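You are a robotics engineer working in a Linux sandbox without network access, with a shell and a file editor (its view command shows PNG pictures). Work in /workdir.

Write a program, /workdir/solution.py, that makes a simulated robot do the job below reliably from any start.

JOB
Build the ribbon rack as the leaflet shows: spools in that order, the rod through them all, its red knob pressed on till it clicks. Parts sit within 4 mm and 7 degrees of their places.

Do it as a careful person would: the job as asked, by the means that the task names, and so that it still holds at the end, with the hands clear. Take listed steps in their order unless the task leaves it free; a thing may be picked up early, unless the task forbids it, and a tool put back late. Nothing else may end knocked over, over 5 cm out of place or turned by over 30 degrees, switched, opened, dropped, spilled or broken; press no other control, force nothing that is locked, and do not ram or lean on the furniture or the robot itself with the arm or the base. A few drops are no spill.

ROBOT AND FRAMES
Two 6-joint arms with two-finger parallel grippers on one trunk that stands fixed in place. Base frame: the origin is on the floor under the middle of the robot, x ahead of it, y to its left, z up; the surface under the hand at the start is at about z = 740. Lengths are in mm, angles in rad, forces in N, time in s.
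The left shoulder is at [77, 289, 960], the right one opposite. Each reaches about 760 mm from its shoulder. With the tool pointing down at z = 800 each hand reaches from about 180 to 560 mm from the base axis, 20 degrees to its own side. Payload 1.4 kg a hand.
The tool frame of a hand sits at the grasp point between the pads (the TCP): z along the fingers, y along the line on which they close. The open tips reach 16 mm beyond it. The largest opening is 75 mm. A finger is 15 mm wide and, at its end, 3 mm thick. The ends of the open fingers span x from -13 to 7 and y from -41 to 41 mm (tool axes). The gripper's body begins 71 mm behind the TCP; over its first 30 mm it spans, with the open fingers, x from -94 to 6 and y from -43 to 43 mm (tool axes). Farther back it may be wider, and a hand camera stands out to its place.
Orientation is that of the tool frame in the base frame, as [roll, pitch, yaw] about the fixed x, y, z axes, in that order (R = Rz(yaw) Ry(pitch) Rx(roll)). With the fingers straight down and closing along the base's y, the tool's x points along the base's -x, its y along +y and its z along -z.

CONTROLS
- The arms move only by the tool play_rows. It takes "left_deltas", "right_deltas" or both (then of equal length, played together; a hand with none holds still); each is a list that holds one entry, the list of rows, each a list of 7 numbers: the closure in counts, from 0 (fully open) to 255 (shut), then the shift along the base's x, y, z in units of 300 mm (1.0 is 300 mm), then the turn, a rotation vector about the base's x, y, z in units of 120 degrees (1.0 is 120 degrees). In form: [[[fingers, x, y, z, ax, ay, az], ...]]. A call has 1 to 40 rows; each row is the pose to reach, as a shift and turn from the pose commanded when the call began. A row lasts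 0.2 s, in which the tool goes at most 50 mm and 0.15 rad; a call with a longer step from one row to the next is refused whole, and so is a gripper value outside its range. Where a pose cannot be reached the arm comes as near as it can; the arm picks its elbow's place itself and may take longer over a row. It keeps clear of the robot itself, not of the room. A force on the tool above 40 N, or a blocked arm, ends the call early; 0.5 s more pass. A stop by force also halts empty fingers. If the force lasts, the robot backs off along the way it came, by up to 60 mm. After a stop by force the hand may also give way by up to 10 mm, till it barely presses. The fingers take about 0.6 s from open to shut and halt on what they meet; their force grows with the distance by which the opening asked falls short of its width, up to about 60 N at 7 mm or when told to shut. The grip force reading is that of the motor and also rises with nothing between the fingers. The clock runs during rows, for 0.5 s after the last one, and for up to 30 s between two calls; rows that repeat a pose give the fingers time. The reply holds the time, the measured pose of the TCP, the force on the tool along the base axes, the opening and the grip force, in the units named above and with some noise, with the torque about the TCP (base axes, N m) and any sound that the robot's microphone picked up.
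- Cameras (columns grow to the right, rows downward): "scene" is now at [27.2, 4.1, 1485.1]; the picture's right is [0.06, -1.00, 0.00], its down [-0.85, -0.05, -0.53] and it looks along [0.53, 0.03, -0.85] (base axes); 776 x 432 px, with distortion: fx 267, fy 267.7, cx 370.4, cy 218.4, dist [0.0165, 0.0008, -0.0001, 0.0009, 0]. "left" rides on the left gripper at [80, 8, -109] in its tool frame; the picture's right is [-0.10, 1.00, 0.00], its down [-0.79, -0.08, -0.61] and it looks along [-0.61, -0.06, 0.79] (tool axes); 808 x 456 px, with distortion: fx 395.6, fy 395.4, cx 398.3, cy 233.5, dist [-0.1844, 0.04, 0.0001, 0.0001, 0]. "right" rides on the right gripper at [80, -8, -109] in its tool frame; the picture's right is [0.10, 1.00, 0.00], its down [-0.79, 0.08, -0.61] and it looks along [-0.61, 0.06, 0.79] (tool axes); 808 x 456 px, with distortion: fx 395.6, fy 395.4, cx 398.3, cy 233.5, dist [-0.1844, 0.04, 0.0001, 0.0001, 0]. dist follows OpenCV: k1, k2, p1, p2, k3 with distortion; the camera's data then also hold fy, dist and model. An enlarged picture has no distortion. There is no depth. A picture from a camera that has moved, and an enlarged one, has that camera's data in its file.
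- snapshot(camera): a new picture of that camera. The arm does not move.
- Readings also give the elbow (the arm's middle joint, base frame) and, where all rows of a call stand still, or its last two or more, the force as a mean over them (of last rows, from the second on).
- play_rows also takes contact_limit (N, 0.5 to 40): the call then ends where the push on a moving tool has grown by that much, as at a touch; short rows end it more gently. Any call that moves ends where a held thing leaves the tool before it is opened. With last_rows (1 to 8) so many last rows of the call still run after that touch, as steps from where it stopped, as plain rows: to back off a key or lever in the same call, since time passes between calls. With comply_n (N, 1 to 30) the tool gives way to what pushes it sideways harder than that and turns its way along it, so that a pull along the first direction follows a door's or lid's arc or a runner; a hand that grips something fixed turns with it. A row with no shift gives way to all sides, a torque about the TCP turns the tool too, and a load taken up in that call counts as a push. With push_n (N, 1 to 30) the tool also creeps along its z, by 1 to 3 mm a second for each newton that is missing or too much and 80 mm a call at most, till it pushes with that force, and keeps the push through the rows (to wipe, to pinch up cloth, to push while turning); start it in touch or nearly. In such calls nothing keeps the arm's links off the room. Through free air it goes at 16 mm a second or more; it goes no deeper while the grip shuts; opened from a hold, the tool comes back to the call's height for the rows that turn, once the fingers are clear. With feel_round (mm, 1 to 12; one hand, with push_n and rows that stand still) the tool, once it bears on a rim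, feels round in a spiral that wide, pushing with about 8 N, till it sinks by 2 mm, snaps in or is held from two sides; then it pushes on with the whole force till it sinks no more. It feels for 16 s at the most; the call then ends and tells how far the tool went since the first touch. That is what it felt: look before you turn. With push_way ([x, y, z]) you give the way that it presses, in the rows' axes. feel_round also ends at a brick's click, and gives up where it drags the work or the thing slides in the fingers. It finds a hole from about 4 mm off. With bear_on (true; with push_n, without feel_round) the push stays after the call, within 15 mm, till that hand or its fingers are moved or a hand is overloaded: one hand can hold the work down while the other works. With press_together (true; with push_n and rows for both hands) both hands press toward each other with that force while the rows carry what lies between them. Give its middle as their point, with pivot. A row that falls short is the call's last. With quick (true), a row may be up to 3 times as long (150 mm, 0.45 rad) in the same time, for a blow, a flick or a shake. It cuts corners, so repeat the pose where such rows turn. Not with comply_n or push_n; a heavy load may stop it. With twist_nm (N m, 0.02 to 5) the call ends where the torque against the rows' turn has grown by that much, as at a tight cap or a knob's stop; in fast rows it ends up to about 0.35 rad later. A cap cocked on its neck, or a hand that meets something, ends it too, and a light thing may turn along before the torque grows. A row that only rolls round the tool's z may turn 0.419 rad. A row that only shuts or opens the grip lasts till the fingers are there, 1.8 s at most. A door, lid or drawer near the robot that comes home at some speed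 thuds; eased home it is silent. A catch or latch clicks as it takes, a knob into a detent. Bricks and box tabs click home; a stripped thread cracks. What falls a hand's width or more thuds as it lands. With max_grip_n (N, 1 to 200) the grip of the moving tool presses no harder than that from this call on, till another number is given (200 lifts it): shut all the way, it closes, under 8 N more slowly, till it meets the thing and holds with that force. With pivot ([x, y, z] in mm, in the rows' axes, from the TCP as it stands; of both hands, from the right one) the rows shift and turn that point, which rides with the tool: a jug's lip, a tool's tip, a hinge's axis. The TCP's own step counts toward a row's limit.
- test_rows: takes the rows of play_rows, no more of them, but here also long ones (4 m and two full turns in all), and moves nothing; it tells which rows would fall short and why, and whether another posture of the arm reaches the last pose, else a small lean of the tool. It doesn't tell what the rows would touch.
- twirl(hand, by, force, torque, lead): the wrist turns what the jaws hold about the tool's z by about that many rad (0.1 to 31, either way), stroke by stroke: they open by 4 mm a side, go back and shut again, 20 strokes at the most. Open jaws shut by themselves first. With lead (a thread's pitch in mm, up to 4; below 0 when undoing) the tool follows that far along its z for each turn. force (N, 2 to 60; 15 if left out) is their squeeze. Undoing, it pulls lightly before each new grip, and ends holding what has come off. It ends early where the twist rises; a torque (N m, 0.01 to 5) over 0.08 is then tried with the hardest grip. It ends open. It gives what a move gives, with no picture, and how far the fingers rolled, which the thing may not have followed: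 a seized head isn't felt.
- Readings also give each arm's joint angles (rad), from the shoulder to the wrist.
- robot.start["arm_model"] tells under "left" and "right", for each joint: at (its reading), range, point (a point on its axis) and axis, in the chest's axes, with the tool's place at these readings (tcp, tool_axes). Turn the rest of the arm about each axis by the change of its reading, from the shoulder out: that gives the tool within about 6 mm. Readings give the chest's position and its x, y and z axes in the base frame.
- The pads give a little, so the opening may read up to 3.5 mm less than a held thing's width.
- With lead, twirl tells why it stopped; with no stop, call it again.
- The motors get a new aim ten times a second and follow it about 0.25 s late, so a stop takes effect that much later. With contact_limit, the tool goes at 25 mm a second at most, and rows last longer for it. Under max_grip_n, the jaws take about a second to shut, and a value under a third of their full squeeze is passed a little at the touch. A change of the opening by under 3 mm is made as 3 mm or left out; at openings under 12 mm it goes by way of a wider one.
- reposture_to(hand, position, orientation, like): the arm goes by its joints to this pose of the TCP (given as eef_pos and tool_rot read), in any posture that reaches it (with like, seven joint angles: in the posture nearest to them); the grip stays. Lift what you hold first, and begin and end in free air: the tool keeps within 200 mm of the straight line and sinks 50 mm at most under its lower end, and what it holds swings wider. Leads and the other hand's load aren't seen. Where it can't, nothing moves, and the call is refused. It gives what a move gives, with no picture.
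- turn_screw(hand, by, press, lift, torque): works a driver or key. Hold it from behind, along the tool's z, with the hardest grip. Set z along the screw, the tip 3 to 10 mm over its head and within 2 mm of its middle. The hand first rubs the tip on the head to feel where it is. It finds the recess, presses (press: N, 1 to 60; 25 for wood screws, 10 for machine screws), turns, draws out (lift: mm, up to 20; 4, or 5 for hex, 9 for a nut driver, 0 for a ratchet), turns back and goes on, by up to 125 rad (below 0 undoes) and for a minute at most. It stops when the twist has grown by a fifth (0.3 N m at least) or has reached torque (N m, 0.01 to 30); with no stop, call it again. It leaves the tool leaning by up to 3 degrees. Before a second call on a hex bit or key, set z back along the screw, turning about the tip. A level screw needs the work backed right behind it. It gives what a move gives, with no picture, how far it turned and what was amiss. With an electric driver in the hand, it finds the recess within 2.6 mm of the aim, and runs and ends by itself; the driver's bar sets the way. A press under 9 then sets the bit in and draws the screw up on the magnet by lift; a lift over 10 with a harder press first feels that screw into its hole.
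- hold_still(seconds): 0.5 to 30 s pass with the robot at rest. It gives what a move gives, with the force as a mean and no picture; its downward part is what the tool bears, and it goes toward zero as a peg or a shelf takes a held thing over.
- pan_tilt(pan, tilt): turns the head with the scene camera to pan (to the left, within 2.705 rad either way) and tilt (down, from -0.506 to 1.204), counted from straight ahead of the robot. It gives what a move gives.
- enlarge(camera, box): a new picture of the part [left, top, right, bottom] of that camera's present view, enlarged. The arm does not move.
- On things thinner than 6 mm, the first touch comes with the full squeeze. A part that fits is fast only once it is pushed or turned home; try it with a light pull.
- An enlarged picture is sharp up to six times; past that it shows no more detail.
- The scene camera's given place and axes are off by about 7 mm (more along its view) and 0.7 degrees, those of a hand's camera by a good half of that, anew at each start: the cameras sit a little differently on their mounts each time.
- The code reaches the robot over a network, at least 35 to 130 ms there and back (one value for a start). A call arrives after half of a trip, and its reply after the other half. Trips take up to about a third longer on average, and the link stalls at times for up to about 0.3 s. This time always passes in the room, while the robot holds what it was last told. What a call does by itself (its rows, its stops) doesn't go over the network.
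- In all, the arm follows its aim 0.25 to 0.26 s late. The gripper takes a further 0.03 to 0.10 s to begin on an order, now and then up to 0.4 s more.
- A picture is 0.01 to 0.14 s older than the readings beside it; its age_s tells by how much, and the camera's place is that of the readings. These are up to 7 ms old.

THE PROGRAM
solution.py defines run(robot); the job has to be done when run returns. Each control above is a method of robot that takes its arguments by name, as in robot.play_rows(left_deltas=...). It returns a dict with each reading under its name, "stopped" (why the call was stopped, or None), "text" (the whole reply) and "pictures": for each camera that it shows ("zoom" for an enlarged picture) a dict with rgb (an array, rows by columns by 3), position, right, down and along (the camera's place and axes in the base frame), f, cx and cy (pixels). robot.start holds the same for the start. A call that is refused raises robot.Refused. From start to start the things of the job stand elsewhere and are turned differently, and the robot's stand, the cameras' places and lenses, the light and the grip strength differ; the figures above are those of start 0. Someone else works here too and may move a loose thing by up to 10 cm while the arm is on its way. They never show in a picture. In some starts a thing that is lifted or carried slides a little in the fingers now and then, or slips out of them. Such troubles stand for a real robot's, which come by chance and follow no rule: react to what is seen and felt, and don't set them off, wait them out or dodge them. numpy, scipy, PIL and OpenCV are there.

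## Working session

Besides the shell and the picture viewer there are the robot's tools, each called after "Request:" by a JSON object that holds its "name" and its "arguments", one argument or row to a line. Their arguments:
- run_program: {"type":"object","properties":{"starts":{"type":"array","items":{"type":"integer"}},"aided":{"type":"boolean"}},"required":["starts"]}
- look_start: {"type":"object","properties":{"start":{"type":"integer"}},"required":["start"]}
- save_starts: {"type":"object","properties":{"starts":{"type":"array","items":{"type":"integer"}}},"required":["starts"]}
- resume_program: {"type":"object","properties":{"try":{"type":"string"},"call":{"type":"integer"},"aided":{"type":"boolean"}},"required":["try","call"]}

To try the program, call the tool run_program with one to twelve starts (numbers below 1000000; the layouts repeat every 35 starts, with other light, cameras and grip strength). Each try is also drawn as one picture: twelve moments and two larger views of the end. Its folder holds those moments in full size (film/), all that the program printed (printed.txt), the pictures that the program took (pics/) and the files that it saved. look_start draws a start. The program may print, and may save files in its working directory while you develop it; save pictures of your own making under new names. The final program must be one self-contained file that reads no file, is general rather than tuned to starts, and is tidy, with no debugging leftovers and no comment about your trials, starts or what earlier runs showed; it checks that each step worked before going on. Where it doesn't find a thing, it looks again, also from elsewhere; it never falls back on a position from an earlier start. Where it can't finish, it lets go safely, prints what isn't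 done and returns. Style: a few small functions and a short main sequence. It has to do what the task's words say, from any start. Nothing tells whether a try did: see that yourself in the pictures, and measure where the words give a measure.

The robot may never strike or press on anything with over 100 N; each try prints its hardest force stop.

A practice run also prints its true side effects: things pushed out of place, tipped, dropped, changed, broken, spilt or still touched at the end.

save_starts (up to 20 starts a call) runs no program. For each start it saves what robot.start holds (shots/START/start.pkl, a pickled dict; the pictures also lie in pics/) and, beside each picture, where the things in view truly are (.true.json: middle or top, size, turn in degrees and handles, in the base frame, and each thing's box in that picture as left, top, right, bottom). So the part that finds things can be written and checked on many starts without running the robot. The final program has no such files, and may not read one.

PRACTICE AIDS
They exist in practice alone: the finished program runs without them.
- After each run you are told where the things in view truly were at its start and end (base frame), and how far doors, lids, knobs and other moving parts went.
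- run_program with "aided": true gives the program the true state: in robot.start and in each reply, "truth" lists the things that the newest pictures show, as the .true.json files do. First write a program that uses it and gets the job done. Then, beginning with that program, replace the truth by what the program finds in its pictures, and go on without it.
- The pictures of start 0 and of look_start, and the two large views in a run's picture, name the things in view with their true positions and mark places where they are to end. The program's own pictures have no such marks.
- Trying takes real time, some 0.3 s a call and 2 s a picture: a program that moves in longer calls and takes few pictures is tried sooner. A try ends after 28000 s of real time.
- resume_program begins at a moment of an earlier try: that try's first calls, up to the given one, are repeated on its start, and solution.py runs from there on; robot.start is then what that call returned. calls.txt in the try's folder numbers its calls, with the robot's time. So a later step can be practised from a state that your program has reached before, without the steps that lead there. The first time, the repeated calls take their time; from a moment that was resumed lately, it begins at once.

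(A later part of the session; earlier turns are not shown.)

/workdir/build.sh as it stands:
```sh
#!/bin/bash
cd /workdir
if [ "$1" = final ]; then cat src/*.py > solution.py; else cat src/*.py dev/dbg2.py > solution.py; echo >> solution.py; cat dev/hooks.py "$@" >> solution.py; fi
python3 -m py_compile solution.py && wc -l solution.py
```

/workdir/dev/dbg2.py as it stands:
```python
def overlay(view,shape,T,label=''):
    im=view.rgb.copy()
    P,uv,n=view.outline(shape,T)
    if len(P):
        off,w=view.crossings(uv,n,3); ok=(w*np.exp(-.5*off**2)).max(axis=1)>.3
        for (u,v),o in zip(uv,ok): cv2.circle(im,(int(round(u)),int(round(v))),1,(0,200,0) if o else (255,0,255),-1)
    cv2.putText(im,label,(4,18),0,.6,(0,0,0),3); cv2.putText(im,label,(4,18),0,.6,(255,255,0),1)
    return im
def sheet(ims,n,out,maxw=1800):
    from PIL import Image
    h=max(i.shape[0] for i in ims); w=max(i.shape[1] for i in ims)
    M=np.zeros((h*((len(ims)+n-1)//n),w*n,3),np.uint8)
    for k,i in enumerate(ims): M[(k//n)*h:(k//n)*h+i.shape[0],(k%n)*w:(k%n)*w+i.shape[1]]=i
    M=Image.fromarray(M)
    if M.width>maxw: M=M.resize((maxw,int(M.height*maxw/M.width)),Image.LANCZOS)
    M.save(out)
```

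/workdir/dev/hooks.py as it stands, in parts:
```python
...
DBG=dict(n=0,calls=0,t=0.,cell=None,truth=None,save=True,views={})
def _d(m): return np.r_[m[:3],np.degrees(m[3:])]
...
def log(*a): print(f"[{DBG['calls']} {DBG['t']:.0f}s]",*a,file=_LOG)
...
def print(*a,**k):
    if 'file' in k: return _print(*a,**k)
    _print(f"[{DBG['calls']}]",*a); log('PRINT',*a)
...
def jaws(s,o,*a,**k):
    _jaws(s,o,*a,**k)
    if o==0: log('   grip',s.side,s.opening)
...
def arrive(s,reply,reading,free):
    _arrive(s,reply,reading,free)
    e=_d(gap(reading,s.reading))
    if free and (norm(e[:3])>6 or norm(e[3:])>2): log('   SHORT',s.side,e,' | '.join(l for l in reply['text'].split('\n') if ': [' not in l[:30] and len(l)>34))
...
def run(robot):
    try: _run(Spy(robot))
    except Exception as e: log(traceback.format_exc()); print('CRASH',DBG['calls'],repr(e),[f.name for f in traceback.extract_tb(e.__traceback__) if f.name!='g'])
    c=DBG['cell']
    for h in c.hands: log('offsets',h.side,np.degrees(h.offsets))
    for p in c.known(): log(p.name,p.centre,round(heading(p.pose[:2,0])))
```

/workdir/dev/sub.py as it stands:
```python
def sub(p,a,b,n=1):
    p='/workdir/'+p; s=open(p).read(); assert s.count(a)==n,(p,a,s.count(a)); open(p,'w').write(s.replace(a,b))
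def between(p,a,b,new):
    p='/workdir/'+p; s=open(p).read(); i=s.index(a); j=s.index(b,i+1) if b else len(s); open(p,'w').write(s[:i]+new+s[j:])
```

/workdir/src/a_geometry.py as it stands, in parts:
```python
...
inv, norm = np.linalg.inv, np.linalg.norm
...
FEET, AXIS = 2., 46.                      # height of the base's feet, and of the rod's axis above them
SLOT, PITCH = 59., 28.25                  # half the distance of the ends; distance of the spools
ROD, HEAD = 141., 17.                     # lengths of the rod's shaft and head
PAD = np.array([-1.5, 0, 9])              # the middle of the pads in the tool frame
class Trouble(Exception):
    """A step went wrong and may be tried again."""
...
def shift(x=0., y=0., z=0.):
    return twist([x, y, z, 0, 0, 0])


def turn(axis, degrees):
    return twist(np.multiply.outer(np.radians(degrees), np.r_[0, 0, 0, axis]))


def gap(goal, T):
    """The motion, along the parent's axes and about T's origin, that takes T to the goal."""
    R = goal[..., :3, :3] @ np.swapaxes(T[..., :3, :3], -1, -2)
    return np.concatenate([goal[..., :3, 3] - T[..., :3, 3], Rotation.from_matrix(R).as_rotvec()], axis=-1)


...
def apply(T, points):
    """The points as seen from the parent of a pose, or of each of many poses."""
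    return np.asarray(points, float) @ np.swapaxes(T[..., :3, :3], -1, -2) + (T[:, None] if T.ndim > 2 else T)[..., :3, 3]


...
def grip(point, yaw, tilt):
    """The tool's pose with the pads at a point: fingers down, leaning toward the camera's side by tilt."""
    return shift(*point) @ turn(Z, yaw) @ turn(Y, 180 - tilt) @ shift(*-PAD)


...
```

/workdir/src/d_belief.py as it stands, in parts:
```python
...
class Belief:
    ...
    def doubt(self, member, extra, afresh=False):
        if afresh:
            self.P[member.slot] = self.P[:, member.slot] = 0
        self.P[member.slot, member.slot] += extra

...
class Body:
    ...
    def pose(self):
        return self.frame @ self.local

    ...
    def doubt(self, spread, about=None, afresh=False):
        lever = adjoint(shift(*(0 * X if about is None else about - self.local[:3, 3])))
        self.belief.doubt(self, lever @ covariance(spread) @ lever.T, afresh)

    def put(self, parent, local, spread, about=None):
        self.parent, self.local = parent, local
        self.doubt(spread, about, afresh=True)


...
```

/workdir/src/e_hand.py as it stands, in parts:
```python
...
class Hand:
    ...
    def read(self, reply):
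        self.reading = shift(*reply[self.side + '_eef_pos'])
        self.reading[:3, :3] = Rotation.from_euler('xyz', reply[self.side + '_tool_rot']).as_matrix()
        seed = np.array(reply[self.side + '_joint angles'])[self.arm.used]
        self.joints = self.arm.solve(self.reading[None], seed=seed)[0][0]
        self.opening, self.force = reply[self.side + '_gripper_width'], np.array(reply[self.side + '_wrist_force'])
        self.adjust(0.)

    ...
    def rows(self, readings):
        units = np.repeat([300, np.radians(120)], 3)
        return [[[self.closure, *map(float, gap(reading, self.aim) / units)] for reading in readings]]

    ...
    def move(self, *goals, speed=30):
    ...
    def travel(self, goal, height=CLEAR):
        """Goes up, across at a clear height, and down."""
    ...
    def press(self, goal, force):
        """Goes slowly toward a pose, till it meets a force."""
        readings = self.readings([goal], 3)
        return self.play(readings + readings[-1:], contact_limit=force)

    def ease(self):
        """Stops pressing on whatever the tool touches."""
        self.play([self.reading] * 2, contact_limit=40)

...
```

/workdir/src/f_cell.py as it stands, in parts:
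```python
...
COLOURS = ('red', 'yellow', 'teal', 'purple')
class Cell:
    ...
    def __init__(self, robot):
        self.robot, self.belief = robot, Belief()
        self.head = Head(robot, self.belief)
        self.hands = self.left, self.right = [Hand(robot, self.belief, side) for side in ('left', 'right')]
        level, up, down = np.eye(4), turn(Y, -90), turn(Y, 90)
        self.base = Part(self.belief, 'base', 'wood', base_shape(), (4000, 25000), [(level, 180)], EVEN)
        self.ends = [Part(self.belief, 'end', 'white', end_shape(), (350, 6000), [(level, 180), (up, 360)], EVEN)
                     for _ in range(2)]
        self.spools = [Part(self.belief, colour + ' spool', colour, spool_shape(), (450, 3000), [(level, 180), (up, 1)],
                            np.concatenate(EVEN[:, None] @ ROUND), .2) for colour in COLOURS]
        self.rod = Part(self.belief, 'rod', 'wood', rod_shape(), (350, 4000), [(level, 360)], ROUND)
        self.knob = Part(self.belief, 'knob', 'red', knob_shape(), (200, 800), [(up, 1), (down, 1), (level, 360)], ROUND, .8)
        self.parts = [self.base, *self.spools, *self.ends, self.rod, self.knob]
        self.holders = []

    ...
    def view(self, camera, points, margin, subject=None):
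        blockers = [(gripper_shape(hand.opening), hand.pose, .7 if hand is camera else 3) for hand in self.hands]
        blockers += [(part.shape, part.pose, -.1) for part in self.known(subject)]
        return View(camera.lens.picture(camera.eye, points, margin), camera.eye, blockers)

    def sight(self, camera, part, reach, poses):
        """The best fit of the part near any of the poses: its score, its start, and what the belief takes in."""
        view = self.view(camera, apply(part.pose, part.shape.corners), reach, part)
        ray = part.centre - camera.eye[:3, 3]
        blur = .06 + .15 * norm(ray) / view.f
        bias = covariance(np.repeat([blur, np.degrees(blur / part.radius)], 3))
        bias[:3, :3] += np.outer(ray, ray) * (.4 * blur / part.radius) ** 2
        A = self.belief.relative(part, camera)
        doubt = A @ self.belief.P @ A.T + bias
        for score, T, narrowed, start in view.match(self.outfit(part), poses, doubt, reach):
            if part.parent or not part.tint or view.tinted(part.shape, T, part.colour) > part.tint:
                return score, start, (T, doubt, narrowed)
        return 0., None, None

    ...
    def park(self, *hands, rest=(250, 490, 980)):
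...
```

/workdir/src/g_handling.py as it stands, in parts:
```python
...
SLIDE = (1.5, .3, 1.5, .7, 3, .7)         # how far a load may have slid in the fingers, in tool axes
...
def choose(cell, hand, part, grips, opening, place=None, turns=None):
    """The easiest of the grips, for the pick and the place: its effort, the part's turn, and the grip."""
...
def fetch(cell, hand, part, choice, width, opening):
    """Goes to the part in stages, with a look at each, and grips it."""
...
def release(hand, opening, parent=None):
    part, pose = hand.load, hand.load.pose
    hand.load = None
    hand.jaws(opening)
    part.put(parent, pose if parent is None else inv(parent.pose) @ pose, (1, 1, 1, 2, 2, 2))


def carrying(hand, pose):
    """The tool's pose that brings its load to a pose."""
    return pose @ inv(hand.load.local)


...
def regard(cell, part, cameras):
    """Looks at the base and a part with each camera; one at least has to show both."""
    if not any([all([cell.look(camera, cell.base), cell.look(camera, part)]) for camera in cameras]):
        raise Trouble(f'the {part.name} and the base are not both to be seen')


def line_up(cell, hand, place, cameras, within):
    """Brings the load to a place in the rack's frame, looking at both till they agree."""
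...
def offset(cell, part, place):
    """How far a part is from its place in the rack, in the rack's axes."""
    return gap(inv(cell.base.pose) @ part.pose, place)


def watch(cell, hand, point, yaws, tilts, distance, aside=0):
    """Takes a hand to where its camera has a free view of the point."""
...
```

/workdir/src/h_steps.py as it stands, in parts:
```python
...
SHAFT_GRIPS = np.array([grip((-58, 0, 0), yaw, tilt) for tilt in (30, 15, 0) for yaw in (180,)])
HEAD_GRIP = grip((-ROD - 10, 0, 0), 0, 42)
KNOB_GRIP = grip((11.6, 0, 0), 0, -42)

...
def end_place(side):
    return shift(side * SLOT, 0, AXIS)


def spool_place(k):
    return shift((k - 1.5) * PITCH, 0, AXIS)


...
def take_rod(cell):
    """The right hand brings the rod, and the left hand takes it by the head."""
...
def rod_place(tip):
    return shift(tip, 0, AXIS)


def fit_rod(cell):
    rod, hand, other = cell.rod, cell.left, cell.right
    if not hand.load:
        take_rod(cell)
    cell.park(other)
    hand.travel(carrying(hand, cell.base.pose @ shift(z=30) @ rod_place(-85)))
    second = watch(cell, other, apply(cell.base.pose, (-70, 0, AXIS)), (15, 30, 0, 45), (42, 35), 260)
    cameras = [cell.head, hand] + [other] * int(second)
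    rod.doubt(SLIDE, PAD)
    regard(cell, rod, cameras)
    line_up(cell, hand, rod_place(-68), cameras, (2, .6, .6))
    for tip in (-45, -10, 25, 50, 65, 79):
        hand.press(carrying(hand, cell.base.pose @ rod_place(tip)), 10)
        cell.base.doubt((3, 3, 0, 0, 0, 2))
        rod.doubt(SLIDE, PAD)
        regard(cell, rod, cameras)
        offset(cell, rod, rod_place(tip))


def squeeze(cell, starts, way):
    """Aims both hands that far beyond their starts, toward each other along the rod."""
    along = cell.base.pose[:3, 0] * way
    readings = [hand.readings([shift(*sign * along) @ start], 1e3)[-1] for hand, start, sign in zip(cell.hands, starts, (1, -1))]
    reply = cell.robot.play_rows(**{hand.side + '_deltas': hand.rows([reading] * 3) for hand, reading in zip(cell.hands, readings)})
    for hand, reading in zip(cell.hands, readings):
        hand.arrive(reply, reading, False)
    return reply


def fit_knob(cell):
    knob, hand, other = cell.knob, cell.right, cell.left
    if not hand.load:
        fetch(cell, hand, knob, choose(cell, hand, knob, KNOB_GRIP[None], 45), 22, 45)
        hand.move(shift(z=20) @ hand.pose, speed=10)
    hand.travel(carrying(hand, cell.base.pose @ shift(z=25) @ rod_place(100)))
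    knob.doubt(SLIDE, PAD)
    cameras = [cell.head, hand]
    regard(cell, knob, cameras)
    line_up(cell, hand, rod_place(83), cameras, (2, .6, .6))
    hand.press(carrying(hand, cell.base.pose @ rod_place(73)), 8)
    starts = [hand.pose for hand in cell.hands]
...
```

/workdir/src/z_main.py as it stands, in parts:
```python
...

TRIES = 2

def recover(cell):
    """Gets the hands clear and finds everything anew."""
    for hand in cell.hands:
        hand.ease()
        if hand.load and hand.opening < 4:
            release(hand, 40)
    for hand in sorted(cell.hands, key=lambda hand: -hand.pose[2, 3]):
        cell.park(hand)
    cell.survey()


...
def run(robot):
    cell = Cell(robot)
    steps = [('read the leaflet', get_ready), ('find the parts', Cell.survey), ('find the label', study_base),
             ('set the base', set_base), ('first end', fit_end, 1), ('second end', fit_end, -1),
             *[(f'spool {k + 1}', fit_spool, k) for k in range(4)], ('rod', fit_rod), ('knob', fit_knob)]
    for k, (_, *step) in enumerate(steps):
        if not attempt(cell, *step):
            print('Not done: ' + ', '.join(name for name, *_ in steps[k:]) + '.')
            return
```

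View /tmp/a.png

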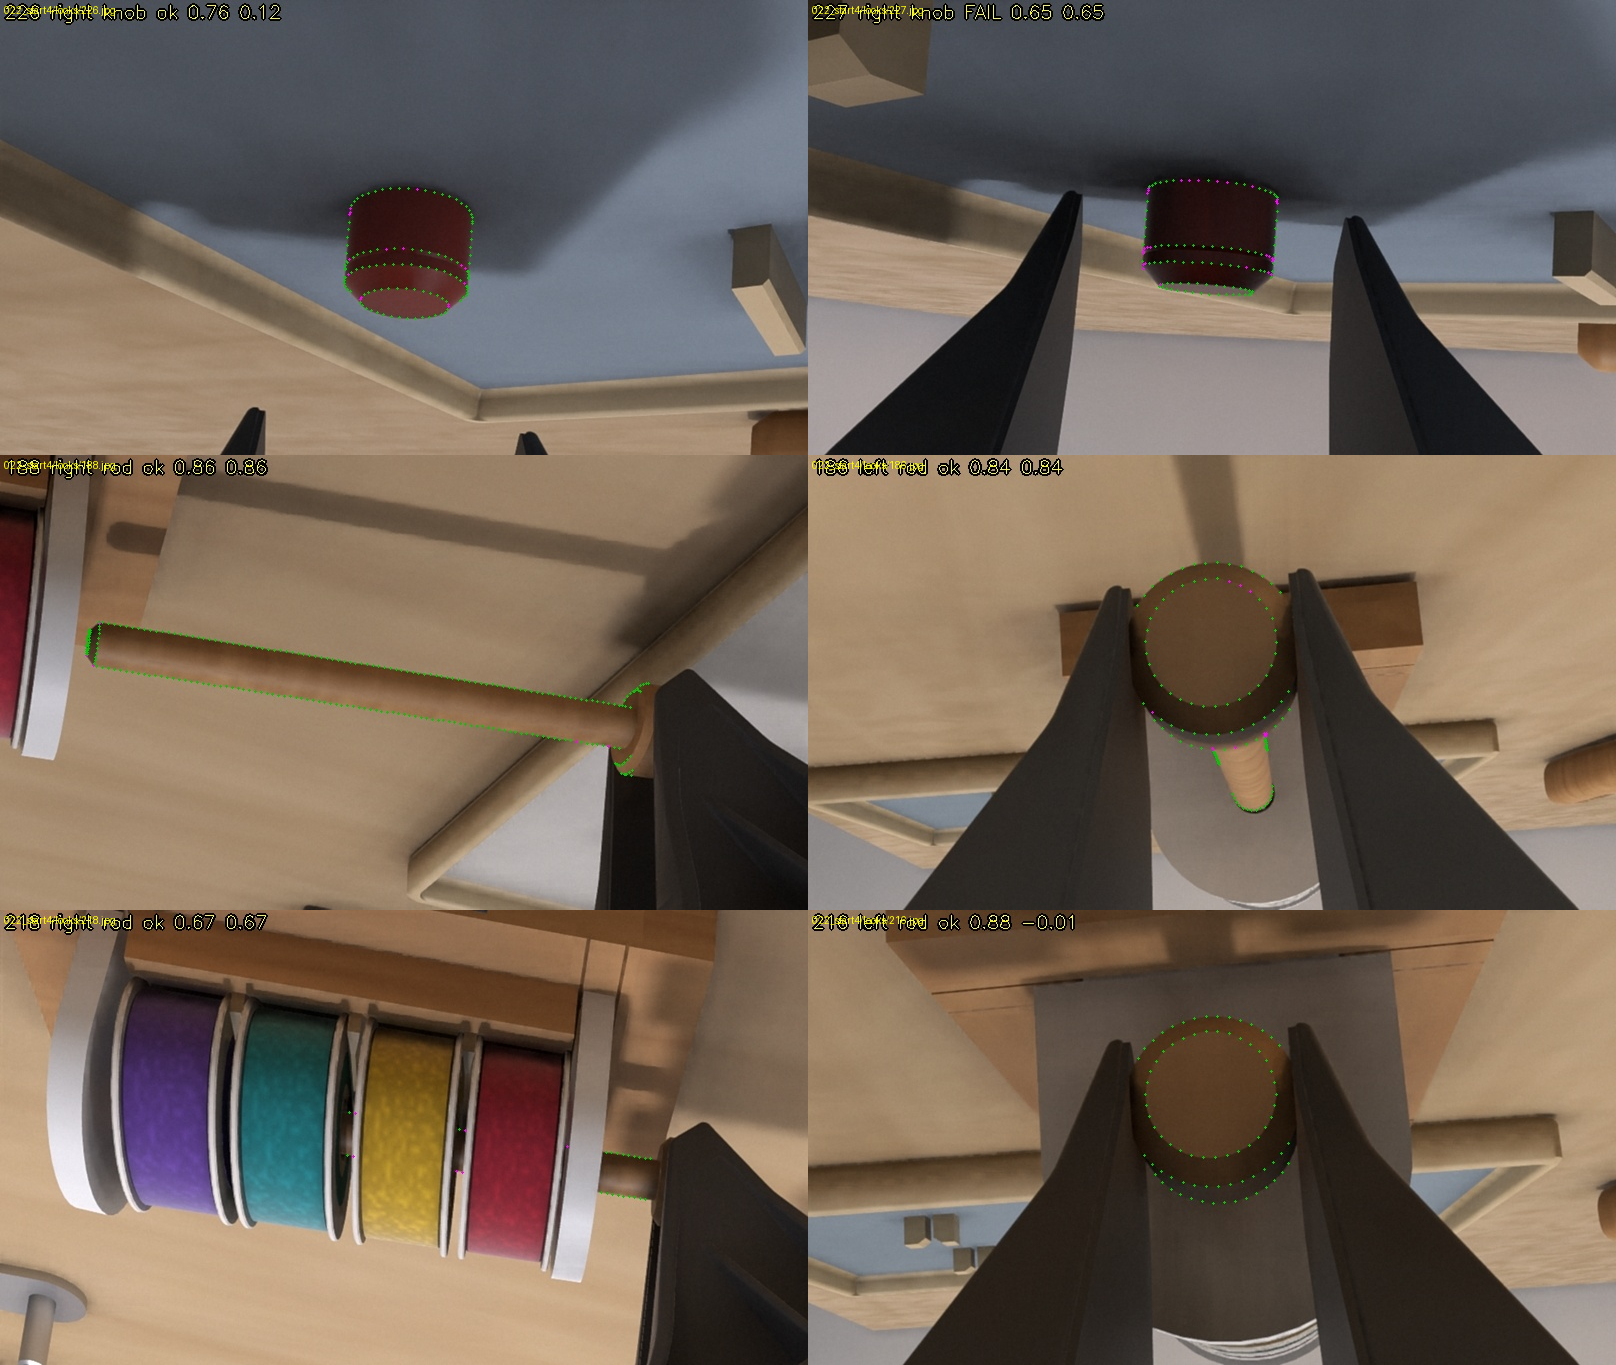

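```bash
cd /workdir; python3 - <<'E'
exec(open('dev/sub.py').read())
sub('src/f_cell.py',"if part.parent or not part.tint or view.tinted","if reach < 20 or not part.tint or view.tinted")
sub('src/f_cell.py',"ROUND, .8)","ROUND, .65)")
between('src/h_steps.py',"def fit_rod(cell)",None,'''def fit_rod(cell):
    rod, hand, other = cell.rod, cell.left, cell.right
    if not hand.load:
        take_rod(cell)
    cell.park(other)
    hand.travel(carrying(hand, cell.base.pose @ shift(z=30) @ rod_place(-85)))
    second = watch(cell, other, apply(cell.base.pose, (-70, 0, AXIS)), (15, 30, 0, 45), (42, 35), 260)
    cameras = [hand, other if second else cell.head]
    rod.doubt(SLIDE, PAD)
    regard(cell, rod, cameras)
    line_up(cell, hand, rod_place(-68), cameras, (2, .6, .6))
    try:
        for tip in (-45, -5, 45, 65, TIP + 1):
            hand.press(carrying(hand, cell.base.pose @ rod_place(tip)), 10)
            cell.base.doubt((3, 3, 0, 0, 0, 2))
            regard(cell, rod, cameras)
            if offset(cell, rod, rod_place(tip))[0] < -8:
                raise Trouble('the rod does not go through')
    except Trouble:
        if hand.opening > 4:
            hand.move(carrying(hand, cell.base.pose @ rod_place(-90)), speed=6)
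        raise
    release(hand, 45, cell.base)
    rod.put(cell.base, rod_place(TIP), (1.5, .3, .3, .2, .2, .2))
    hand.move(hand.pose @ shift(z=-50), speed=12)
    regard(cell, rod, cameras)
    offset(cell, rod, rod_place(TIP))


def squeeze(cell, starts, way):
    """Aims both hands that far beyond their starts, toward each other along the rod."""
    along = cell.base.pose[:3, 0] * way
    readings = [hand.readings([shift(*sign * along) @ start], 1e3)[-1] for hand, start, sign in zip(cell.hands, starts, (1, -1))]
    reply = cell.robot.play_rows(**{hand.side + '_deltas': hand.rows([reading] * 3) for hand, reading in zip(cell.hands, readings)})
    for hand, reading in zip(cell.hands, readings):
        hand.arrive(reply, reading, False)
    return reply


def hold_head(cell):
    """The left hand takes hold of the rod's head where it sits in the rack."""
    hand = cell.left
    hand.jaws(45)
    hand.travel(cell.rod.pose @ HEAD_GRIP @ shift(z=-50))
    for back in (15, 0, 0):
        regard(cell, cell.rod, [hand])
        hand.move(cell.rod.pose @ HEAD_GRIP @ shift(z=-back), speed=10)
    hand.jaws(0)
    if not 17 < hand.opening < 24:
        raise Trouble("the grip on the rod's head missed")


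def fit_knob(cell):
    knob, hand, other = cell.knob, cell.right, cell.left
    if not hand.load:
        fetch(cell, hand, knob, choose(cell, hand, knob, KNOB_GRIP[None], 45), 22, 45)
        hand.move(shift(z=20) @ hand.pose, speed=10)
    hold_head(cell)
    hand.travel(carrying(hand, cell.base.pose @ shift(z=25) @ rod_place(100)))
    knob.doubt(SLIDE, PAD)
    cell.base.doubt((2, 2, 0, 0, 0, 1))
    cameras = [cell.head, hand]
    regard(cell, knob, cameras)
    line_up(cell, hand, rod_place(TIP + 4), cameras, (2, .6, .6))
    hand.press(carrying(hand, cell.base.pose @ rod_place(TIP - 5)), 8)
    starts = [hand.pose for hand in cell.hands]
    for way in range(2, 22, 2):
        reply = squeeze(cell, starts, way)
        log('squeeze', way, other.force, hand.force, offset(cell, knob, inv(cell.base.pose) @ other.pose @ inv(HEAD_GRIP))[:3])
        if reply['stopped'] or 'click' in str(reply.get('heard')):
            break
    for each in cell.hands:
        each.ease()
    knob.doubt(SLIDE, PAD)
    cell.base.doubt((3, 3, 0, 0, 0, 2))
    regard(cell, knob, cameras)
    offset(cell, knob, rod_place(64))
    release(hand, 45, cell.base)
    other.jaws(45)
    for each in cell.hands:
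        each.move(each.pose @ shift(z=-50), speed=12)
    cell.park(*cell.hands)
    regard(cell, knob, [cell.head])
    offset(cell, knob, rod_place(64))
    regard(cell, cell.rod, [cell.head])
    offset(cell, cell.rod, rod_place(78))


''')
sub('src/a_geometry.py',"PAD = ","TIP = ROD - SLOT - 4                      # where the rod's tip is when its head lies against the rack\nPAD = ")
sub('src/z_main.py','''        if hand.load and hand.opening < 4:
            release(hand, 40)
''','''        if hand.load and hand.opening < 4:
            release(hand, 40)
        elif not hand.load and hand.closure > 250:
            hand.jaws(hand.opening + 20)
''')
sub('src/z_main.py','TRIES = 2','TRIES = 3')
E
./build.sh
```

```text
1336 solution.py
```

Request:
{"name": "run_program", "arguments": {
  "starts": [4]
}}

```text
start 4: the program ran to its end; ended at 551 s after 475 calls; force stops 0; side effects: none; picture: runs/023_start4/film.png
truly, at the start (base frame, mm): ribbon rack base middle [452.0, 99.0, 759.0], turned 7.0 degrees; red ribbon spool middle [467.0, 321.0, 773.0], turned 0.0 degrees; yellow ribbon spool middle [336.0, 420.0, 773.0], turned 0.0 degrees; teal ribbon spool middle [466.0, 421.0, 773.0], turned 0.0 degrees; purple ribbon spool middle [337.0, 320.0, 773.0], turned 0.0 degrees; white rack end middle [477.0, -175.0, 781.0], turned -84.0 degrees; white rack end middle [483.0, -235.0, 781.0], turned -84.0 degrees; wooden ribbon rod middle [343.0, -244.0, 760.0], turned -81.0 degrees; red end knob middle [439.0, -299.0, 754.0], turned -84.0 degrees; ribbon rod tray middle [413.0, -237.0, 748.0], turned -84.0 degrees; ribbon spool tray middle [401.0, 370.0, 749.0], turned -90.0 degrees; roller handle middle [640.0, -161.0, 765.0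], turned -90.0 degrees
truly, at the end (base frame, mm): ribbon rack base middle [424.0, 18.0, 759.0], turned -80.0 degrees; red ribbon spool middle [416.0, 60.0, 788.0], turned -171.0 degrees; yellow ribbon spool middle [421.0, 33.0, 787.0], turned 10.0 degrees; teal ribbon spool middle [426.0, 5.0, 787.0], turned 10.0 degrees; purple ribbon spool middle [431.0, -23.0, 787.0], turned 10.0 degrees; white rack end middle [434.0, -40.0, 781.0], turned -80.0 degrees; white rack end middle [414.0, 76.0, 781.0], turned -80.0 degrees; wooden ribbon rod middle [423.0, 20.0, 787.0], turned -171.0 degrees; red end knob middle [436.0, -55.0, 787.0], turned -170.0 degrees; ribbon spool tray middle [402.0, 370.0, 749.0], turned -90.0 degrees; ribbon rod tray middle [412.0, -237.0, 748.0], turned -84.0 degrees
```

```bash
cd /workdir; sed -n '/>> fit_knob/,$p' runs/023_start4/log.txt | grep -v tint | cut -c1-150 | head -120
```

```text
[402 468s] >> fit_knob
[402 468s]   = choose ('right', 0.98, 'z', array([ 6., -4., -7.]), 'yaw', -30)
[402 468s] >> fetch right knob  22 45
[406 476s]  look 194 right knob ok 0.84 0.24 [-2.6  0.8  1.5 -0.9 -0.3 -0. ]
[408 478s]  look 195 right knob ok 0.74 0.29 [ 0.2 -0.9  0.4 -0.  -0.2  0.1]
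[410 479s]  look 196 right knob ok 0.66 0.66 [-0.5  0.1 -0.2  0.  -0.   0. ]
[412 481s]  look 197 right knob ok 0.57 0.57 [ 0.2  1.  -0.  -0.2 -0.1 -0.1]
[414 482s]  look 198 right knob ok 0.63 0.63 [ 0.4  0.6  0.5 -0.  -0.2 -0. ]
[417 486s]    grip right 20.8
[422 491s]  look 199 left base ok 0.83 0.40 [-0.5  0.  -0.3 -0.   0.1 -0. ]
[423 491s]  look 200 left rod ok 0.82 0.82 [ 0. -0.  0. -0. -0. -0.]
[425 494s]  look 201 left base ok 0.84 0.44 [-1.1 -1.8  0.4 -0.1  0.  -0.2]
[426 494s]  look 202 left rod ok 0.87 0.87 [-0.  -0.1  0.   0.   0.   0. ]
[428 495s]  look 203 left base ok 0.83 0.47 [-0.2 -0.2 -0.4 -0.   0.  -0. ]
[429 495s]  look 204 left rod ok 0.87 0.87 [-0.  -0.1 -0.  -0.  -0.   0. ]
[432 499s]    grip left 20.5
[434 505s]  look 205 head base ok 0.80 0.44 [ 0.2  0.2  0.3 -0.   0.1 -0. ]
[435 505s]  look 206 head knob ok 0.66 0.66 [ 2.6 -1.5  1.9 -0.2 -0.4 -0.9]
[436 505s]  look 207 right base ok 0.84 0.29 [-1.   0.6  0.3  0.   0.1  0.1]
[437 505s]  look 208 right knob ok 0.79 -0.15 [ 0.  -0.   0.1 -1.2 -0.2  0.6]
[438 508s]   = offset ('knob', array([ 0.6,  0.6, -0.3,  0. , -0.2, -0.3]))
[439 509s]   = offset ('knob', array([-0.3,  0.6, -0.9,  0.1,  0. ,  0.2]))
[440 510s]   = offset ('knob', array([ 0.3,  0.7, -0.5,  0.1,  0. ,  0.2]))
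[441 511s]   = offset ('knob', array([ 0.4, -0.8, -1.1, -0.5, -0. , -0.3]))
[442 512s]   = offset ('knob', array([0.1, 0.1, 0.3, 0. , 0.2, 0.2]))
[443 512s]  look 209 head base ok 0.79 0.79 [-0.1 -0.   0.2 -0.   0.  -0. ]
[444 512s]  look 210 head knob ok 0.69 0.68 [-0.2  0.1  0.3  0.1  0.  -0. ]
[445 512s]  look 211 right base ok 0.83 0.83 [-0.3  0.1  0.5  0.1  0.1  0. ]
[446 512s]  look 212 right knob ok 0.82 0.82 [-0.  -0.   0.2 -0.1 -0.   0. ]
[446 512s]   = offset ('knob', array([0.1, 0.3, 0. , 0.1, 0.1, 0.2]))
[447 515s]    call {'contact_limit': 8} F [[1.9, -1.3, -1.0]]
[448 516s]   = offset ('knob', array([-6.3, -0.4,  1. , -0. ,  0.2,  0.3]))
[448 516s] squeeze 2 [1.4 1.8 1. ] [ 1.9 -1.3 -0.8] [-6.3 -0.4  1. ]
[449 518s]   = offset ('knob', array([-9.4, -0.5,  1.6,  0. ,  0.1,  0.1]))
[449 518s] squeeze 4 [-1.5  4.   3.7] [ 3.2  0.  -1.6] [-9.4 -0.5  1.6]
[450 519s]   = offset ('knob', array([-11.8,  -0.2,   2.7,   0.4,  -0.4,   0. ]))
[450 519s] squeeze 6 [-2.8  4.2  3.3] [ 2.7 -2.1 -1. ] [-11.8  -0.2   2.7]
[451 520s]   = offset ('knob', array([-12.7,  -0. ,   3.5,   0.4,  -0.8,  -0.2]))
[451 520s] squeeze 8 [-2.4  7.2  5.4] [ 2.3 -3.4  0. ] [-12.7  -0.    3.5]
[452 521s]   = offset ('knob', array([-13.5,   0.3,   4.7,   0.3,  -1.5,  -0.2]))
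[452 521s] squeeze 10 [-3.8  9.7  9. ] [ 1.6 -6.7  2.3] [-13.5   0.3   4.7]
[453 522s]   = offset ('knob', array([-14.1,  -0.2,   6.3,   0.4,  -2.2,  -0.6]))
[453 522s] squeeze 12 [-5.2 11.7 11. ] [ 0.7 -8.   2.8] [-14.1  -0.2   6.3]
[454 524s]   = offset ('knob', array([-15.2,  -0.5,   7.9,   0.4,  -3. ,  -0.9]))
[454 524s] squeeze 14 [-4.3 13.8 14.6] [  1.3 -11.1   3.6] [-15.2  -0.5   7.9]
[455 525s]   = offset ('knob', array([-15.5,  -0.4,   9.2,   0.4,  -3.7,  -1.1]))
[455 525s] squeeze 16 [-3.9 14.6 14.7] [  3.1 -12.8   4.6] [-15.5  -0.4   9.2]
[456 526s]   = offset ('knob', array([-16.2,  -0.7,  10.9,   0.4,  -4.2,  -1.4]))
[456 526s] squeeze 18 [-5.4 16.  18.1] [  1.3 -15.6   6.3] [-16.2  -0.7  10.9]
[457 527s]   = offset ('knob', array([-16.8,  -1.1,  11.8,   0.5,  -5. ,  -1.7]))
[457 527s] squeeze 20 [-5.2 16.9 18.9] [  2.7 -16.4   7.5] [-16.8  -1.1  11.8]
[458 529s]    SOUND heard snap
[458 529s]    call {'contact_limit': 40} F [[-2.6, 6.8, 7.6]]
[459 530s]    call {'contact_limit': 40} F [[-1.8, -3.8, 1.3]]
[460 530s]  look 213 head base ok 0.81 0.43 [ 0.1 -0.1  0.1 -0.   0.   0. ]
[461 530s]  look 214 head knob ok 0.50 0.50 [-0.2  0.8 -0.2 -0.9 -0.2  0. ]
[462 530s]  look 215 right base ok 0.78 0.77 [-0.6  1.5  0.   0.1  0.1  0.1]
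[463 530s]  look 216 right knob FAIL 0.49 0.49 [ 0.4 -1.6 -0.9  1.5  0.3 -0. ]
[463 530s]   = offset ('knob', array([-0.5,  0.8, -1.3, -0.1, -2.9, -0.6]))
[472 550s]  look 217 head base ok 0.81 0.81 [-0.1 -0.1  0.1 -0.  -0.  -0. ]
[473 550s]  look 218 head knob ok 0.55 0.55 [-0.2 -3.1 -0.2  1.2  0.2  0.4]
[473 550s]   = offset ('knob', array([ 2.4,  0. , -1.3, -0.1, -1.8, -0.3]))
[474 550s]  look 219 head base ok 0.81 0.81 [-0.  -0.   0.1 -0.   0.  -0. ]
[475 550s]  look 220 head rod ok 0.55 0.55 [ 0.1 -0.2 -0.1  0.   0.  -0. ]
[475 550s]   = offset ('rod', array([-0.2, -0.1, -0.5,  0. , -0. , -0.1]))
[475 550s] offsets left [-1.   0.2 -0.1  2.1  0.7  1.2]
[475 550s] offsets right [ 0.8 -0.   0.  -0.4  1.4  1. ]
[475 550s] base [421.   22.5 759.1] -79
[475 550s] red spool [413.5  64.  787.3] -79
[475 550s] yellow spool [418.6  37.  787.2] -79
[475 550s] teal spool [423.8   9.2 787.1] -79
[475 550s] purple spool [429.  -18.6 787.1] -80
[475 550s] end [431.7 -34.8 780.6] -80
[475 550s] end [410.4  81.3 781.6] -80
[475 550s] rod [420.9  23.7 787.6] -80
[475 550s] knob [434.8 -51.1 787.1] -80
```

View /workdir/runs/023_start4/film.png

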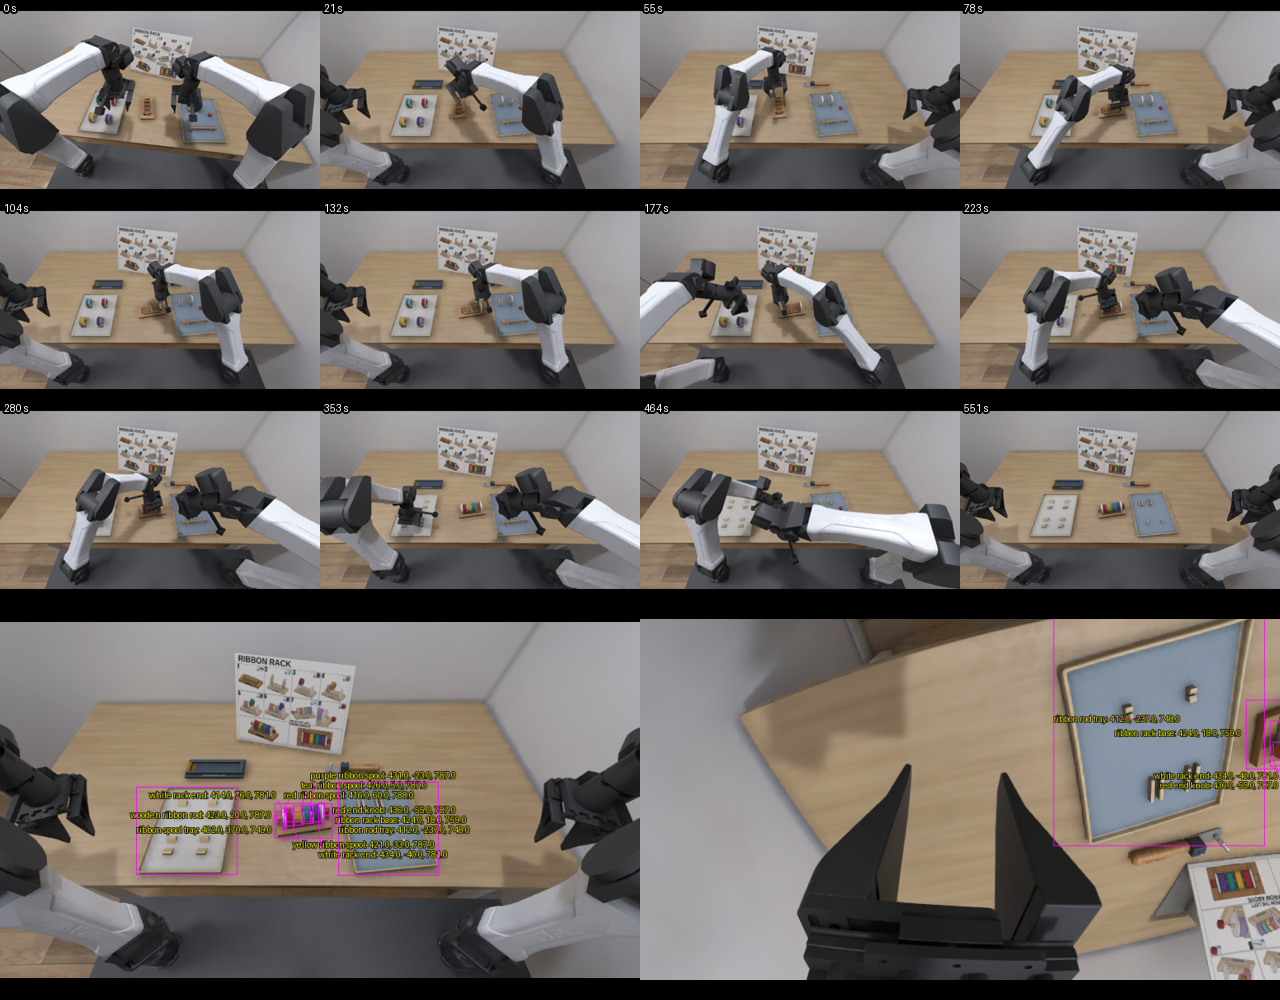

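```bash
cd /workdir; cat > solution.py <<'E'
import numpy as np
np.set_printoptions(precision=1,suppress=True,linewidth=170)
def run(robot):
    def show(tag,r):
        l,q=np.array(r['left_eef_pos']),np.array(r['right_eef_pos'])
        print(tag,r['time'],l,q,round(np.linalg.norm(l-q),1),r['left_wrist_force'],r['right_wrist_force'],r.get('heard'),r['stopped'],[x for x in r['text'].split('\n') if ': [' not in x[:30] and len(x)>34 and 'allow' not in x])
    show('0',robot.start)
    z=[[[255,0,0,0,0,0,0]]*8]
    for n in (6,10,14,18,22,26,30):
        show(n,robot.play_rows(left_deltas=z,right_deltas=z,push_n=n,press_together=True))
    show('hold',robot.hold_still(seconds=1))
E
sed -n 445,449p runs/023_start4/calls.txt
```

```text
445 513.2 s enlarge
446 513.6 s enlarge
447 515.3 s play_rows
448 516.5 s play_rows
449 517.7 s play_rows
```

Request:
{"name": "resume_program", "arguments": {
  "try": "023_start4",
  "call": 447
}}

```text
start 4: the program ran to its end; ended at 531 s after 8 calls; force stops 1, the hardest at 41 N; side effects: rr rod is still touched; rr knob is still touched; rr end b is still touched; picture: runs/024_start4/film.png
truly, at the start (base frame, mm): ribbon rack base middle [452.0, 99.0, 759.0], turned 7.0 degrees; red ribbon spool middle [467.0, 321.0, 773.0], turned 0.0 degrees; yellow ribbon spool middle [336.0, 420.0, 773.0], turned 0.0 degrees; teal ribbon spool middle [466.0, 421.0, 773.0], turned 0.0 degrees; purple ribbon spool middle [337.0, 320.0, 773.0], turned 0.0 degrees; white rack end middle [477.0, -175.0, 781.0], turned -84.0 degrees; white rack end middle [483.0, -235.0, 781.0], turned -84.0 degrees; wooden ribbon rod middle [343.0, -244.0, 760.0], turned -81.0 degrees; red end knob middle [439.0, -299.0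, 754.0], turned -84.0 degrees; ribbon rod tray middle [413.0, -237.0, 748.0], turned -84.0 degrees; ribbon spool tray middle [401.0, 370.0, 749.0], turned -90.0 degrees; roller handle middle [640.0, -161.0, 765.0], turned -90.0 degrees
truly, at the end (base frame, mm): ribbon rack base middle [424.0, 19.0, 759.0], turned -80.0 degrees; red ribbon spool middle [417.0, 59.0, 788.0], turned 146.0 degrees; yellow ribbon spool middle [422.0, 33.0, 787.0], turned 10.0 degrees; teal ribbon spool middle [426.0, 5.0, 787.0], turned 10.0 degrees; purple ribbon spool middle [431.0, -22.0, 788.0], turned -7.0 degrees; white rack end middle [434.0, -39.0, 781.0], turned -80.0 degrees; white rack end middle [414.0, 76.0, 781.0], turned -80.0 degrees; wooden ribbon rod middle [424.0, 21.0, 787.0], turned -170.0 degrees; red end knob middle [437.0, -54.0, 787.0], turned -170.0 degrees; ribbon rod tray middle [412.0, -237.0, 748.0], turned -84.0 degrees; roller handle middle [640.0, -161.0, 765.0], turned -90.0 degrees; ribbon spool tray middle [402.0, 370.0, 749.0], turned -90.0 degrees; iron type holder middle [640.0, 340.0, 750.0], turned -90.0 degrees; ribbon rack leaflet middle [847.0, 62.0, 873.0], turned -102.0 degrees
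0 515.3 [410.1  92.  797.1] [437.4 -70.8 797.5] 165.1 [-0.8, 0.4, -0.2] [2.1, -0.7, -1.0] None None []
6 517.5 [409.9  88.7 796.2] [437.5 -63.9 797.2] 155.1 [-3.7, 7.4, 7.4] [2.7, -5.3, 1.8] None None []
10 519.7 [409.6  88.4 795.8] [437.2 -62.5 797.2] 153.4 [-3.9, 12.4, 11.7] [2.4, -11.0, 3.6] None None []
14 521.9 [409.4  88.1 795.2] [436.8 -61.5 796.9] 152.1 [-5.1, 14.9, 16.2] [0.5, -11.8, 5.3] None None []
18 524.1 [409.1  87.5 794.6] [436.  -59.4 796.8] 149.4 [-5.7, 19.3, 21.1] [2.5, -19.1, 6.3] snap None []
22 526.3 [409.   87.1 794.2] [435.3 -57.7 796.6] 147.2 [-7.0, 20.8, 24.9] [2.8, -23.3, 11.6] None None []
26 528.4 [409.1  85.8 793.2] [434.8 -56.  796.2] 144.1 [-7.5, 23.9, 27.3] [1.6, -28.7, 13.7] None None []
30 529.7 [409.5  88.8 794.3] [436.2 -57.5 795.6] 148.7 [-0.2, 4.8, 6.0] [1.1, -5.2, 2.3] None stopped in row 4 (left hand): the force on the tool passed its limit at 41 N (the readings are from after the stop); the commanded pose is now the measured one ['stops so far: 1, the hardest at 41 N', 'stopped in row 4 (left hand): the force on the tool passed its limit at 41 N (the readings are from after the stop); the commanded pose is now the measured one']
hold 531.3 [409.5  88.8 794.2] [436.5 -57.6 795.6] 148.9 [-0.6, 5.1, 7.3] [1.6, -5.1, 3.1] None None ['stops so far: 1, the hardest at 41 N']
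```

```bash
cd /workdir; python3 - <<'E'
exec(open('dev/sub.py').read())
sub('src/h_steps.py',"grip((-ROD - 10, 0, 0), 0, 42)","grip((-ROD - 11.5, 0, 0), 0, 42)")
sub('src/h_steps.py',"grip((11.6, 0, 0), 0, -42)","grip((12.3, 0, 0), 0, -42)")
between('src/h_steps.py',"def squeeze(cell",None,'''def move_both(cell, readings):
    reply = cell.robot.play_rows(**{hand.side + '_deltas': hand.rows([reading] * 3) for hand, reading in zip(cell.hands, readings)})
    for hand, reading in zip(cell.hands, readings):
        hand.arrive(reply, reading, False)
    return reply


def squeeze(cell):
    """Presses the hands together along the rod, giving way to the sides, and tells whether it clicked."""
    along, heard = cell.base.pose[:3, 0], ''
    for _ in range(24):
        sideways = [hand.force - along * (hand.force @ along) for hand in cell.hands]
        reply = move_both(cell, [shift(*2 * sign * along + np.clip(.15 * force, -1.5, 1.5)) @ hand.aim
                                 for hand, sign, force in zip(cell.hands, (1, -1), sideways)])
        heard += str(reply.get('heard'))
        log('squeeze', cell.left.force, cell.right.force, _d(gap(cell.right.pose @ inv(KNOB_GRIP), cell.left.pose @ inv(HEAD_GRIP))), cell.left.pose[:3,3], cell.right.pose[:3,3])
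        if 'snap' in heard or 'click' in heard or reply['stopped'] or (cell.right.force - cell.left.force) @ along > 62:
            break
    for _ in range(2):
        heard += str(move_both(cell, [hand.reading for hand in cell.hands]).get('heard'))
        log('ease', cell.left.force, cell.right.force, cell.left.pose[:3,3], cell.right.pose[:3,3])
    return 'snap' in heard or 'click' in heard


def take_hold(cell, hand, part, hold):
    """Grips the rod's head or the knob where it sits on the rack."""
    hand.jaws(45)
    hand.travel(part.pose @ hold @ shift(z=-50))
    for back in (15, 0, 0):
        regard(cell, part, [hand])
        hand.move(part.pose @ hold @ shift(z=-back), speed=10)
    hand.jaws(0)
    if not 17 < hand.opening < 24:
        raise Trouble(f'the grip on the {part.name} missed')


def fit_knob(cell):
    knob, hand, other = cell.knob, cell.right, cell.left
    if knob.parent is None:
        fetch(cell, hand, knob, choose(cell, hand, knob, KNOB_GRIP[None], 45), 22, 45)
        hand.move(shift(z=20) @ hand.pose, speed=10)
    take_hold(cell, other, cell.rod, HEAD_GRIP)
    if hand.load:
        hand.travel(carrying(hand, cell.base.pose @ shift(z=25) @ rod_place(100)))
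        knob.doubt(SLIDE, PAD)
        cell.base.doubt((2, 2, 0, 0, 0, 1))
        regard(cell, knob, [cell.head, hand])
        line_up(cell, hand, rod_place(TIP + 4), [cell.head, hand], (2, .7, .7))
        hand.press(carrying(hand, cell.base.pose @ rod_place(TIP - 8)), 8)
        if offset(cell, knob, rod_place(TIP))[0] > -3:
            hand.move(carrying(hand, cell.base.pose @ rod_place(100)), speed=6)
            raise Trouble('the knob does not go on the rod')
    else:
        take_hold(cell, hand, knob, KNOB_GRIP)
    clicked = squeeze(cell)
    hand.load = None
    knob.put(cell.base, rod_place(TIP - 12), (2, .3, .3, .5, .5, .5))
    cell.base.doubt((3, 3, 0, 0, 0, 2))
    for each in cell.hands:
        each.jaws(45)
    for each in cell.hands:
        each.move(each.pose @ shift(z=-50), speed=12)
    if not clicked:
        raise Trouble('the knob did not click')


def inspect(cell):
    """Looks the finished rack over, with the hands out of the way."""
    cell.park(*cell.hands)
    places = [end_place(np.sign(end.local[0, 3])) for end in cell.ends] + [spool_place(k) for k in range(4)]
    for part, place in zip(cell.ends + cell.spools + [cell.rod, cell.knob], places + [rod_place(TIP), rod_place(TIP - 12)]):
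        part.doubt((1.5, 1, 1, 1, 1, 1))
        regard(cell, part, [cell.head])
        if norm(offset(cell, part, place)[:3]) > 4:
            raise Trouble(f'the {part.name} is not in its place')


''')
sub('src/z_main.py',"('knob', fit_knob)]","('knob', fit_knob), ('last look', inspect)]")
sub('dev/hooks.py',"    c=DBG['cell']\n","""    c=DBG['cell']
    if robot.start.get('truth'):
        T={}
        for t in robot.snapshot(camera='scene')['truth']: T.setdefault(t['name'],[]).append(t)
        try:
            b=T['ribbon rack base'][0]; B=inv(shift(*b['centre'][:2],742)@turn(Z,b['yaw']))
            want=[(k+' ribbon spool',0,((i-1.5)*PITCH,0,45.5)) for i,k in enumerate(COLOURS)]+[('wooden ribbon rod',0,(-1,0,46)),('red end knob',0,(74.5,0,46))]
            e=[norm(apply(B,T[n][i]['centre'])-w) for n,i,w in want]+[norm(abs(apply(B,t['centre']))-(59,0,39)) for t in T['white rack end']]
            print('VERDICT','good' if max(e)<4 else 'BAD',np.array(e))
        except Exception as x: print('VERDICT BAD',repr(x))
""")
E
./build.sh
```

```text
1363 solution.py
```

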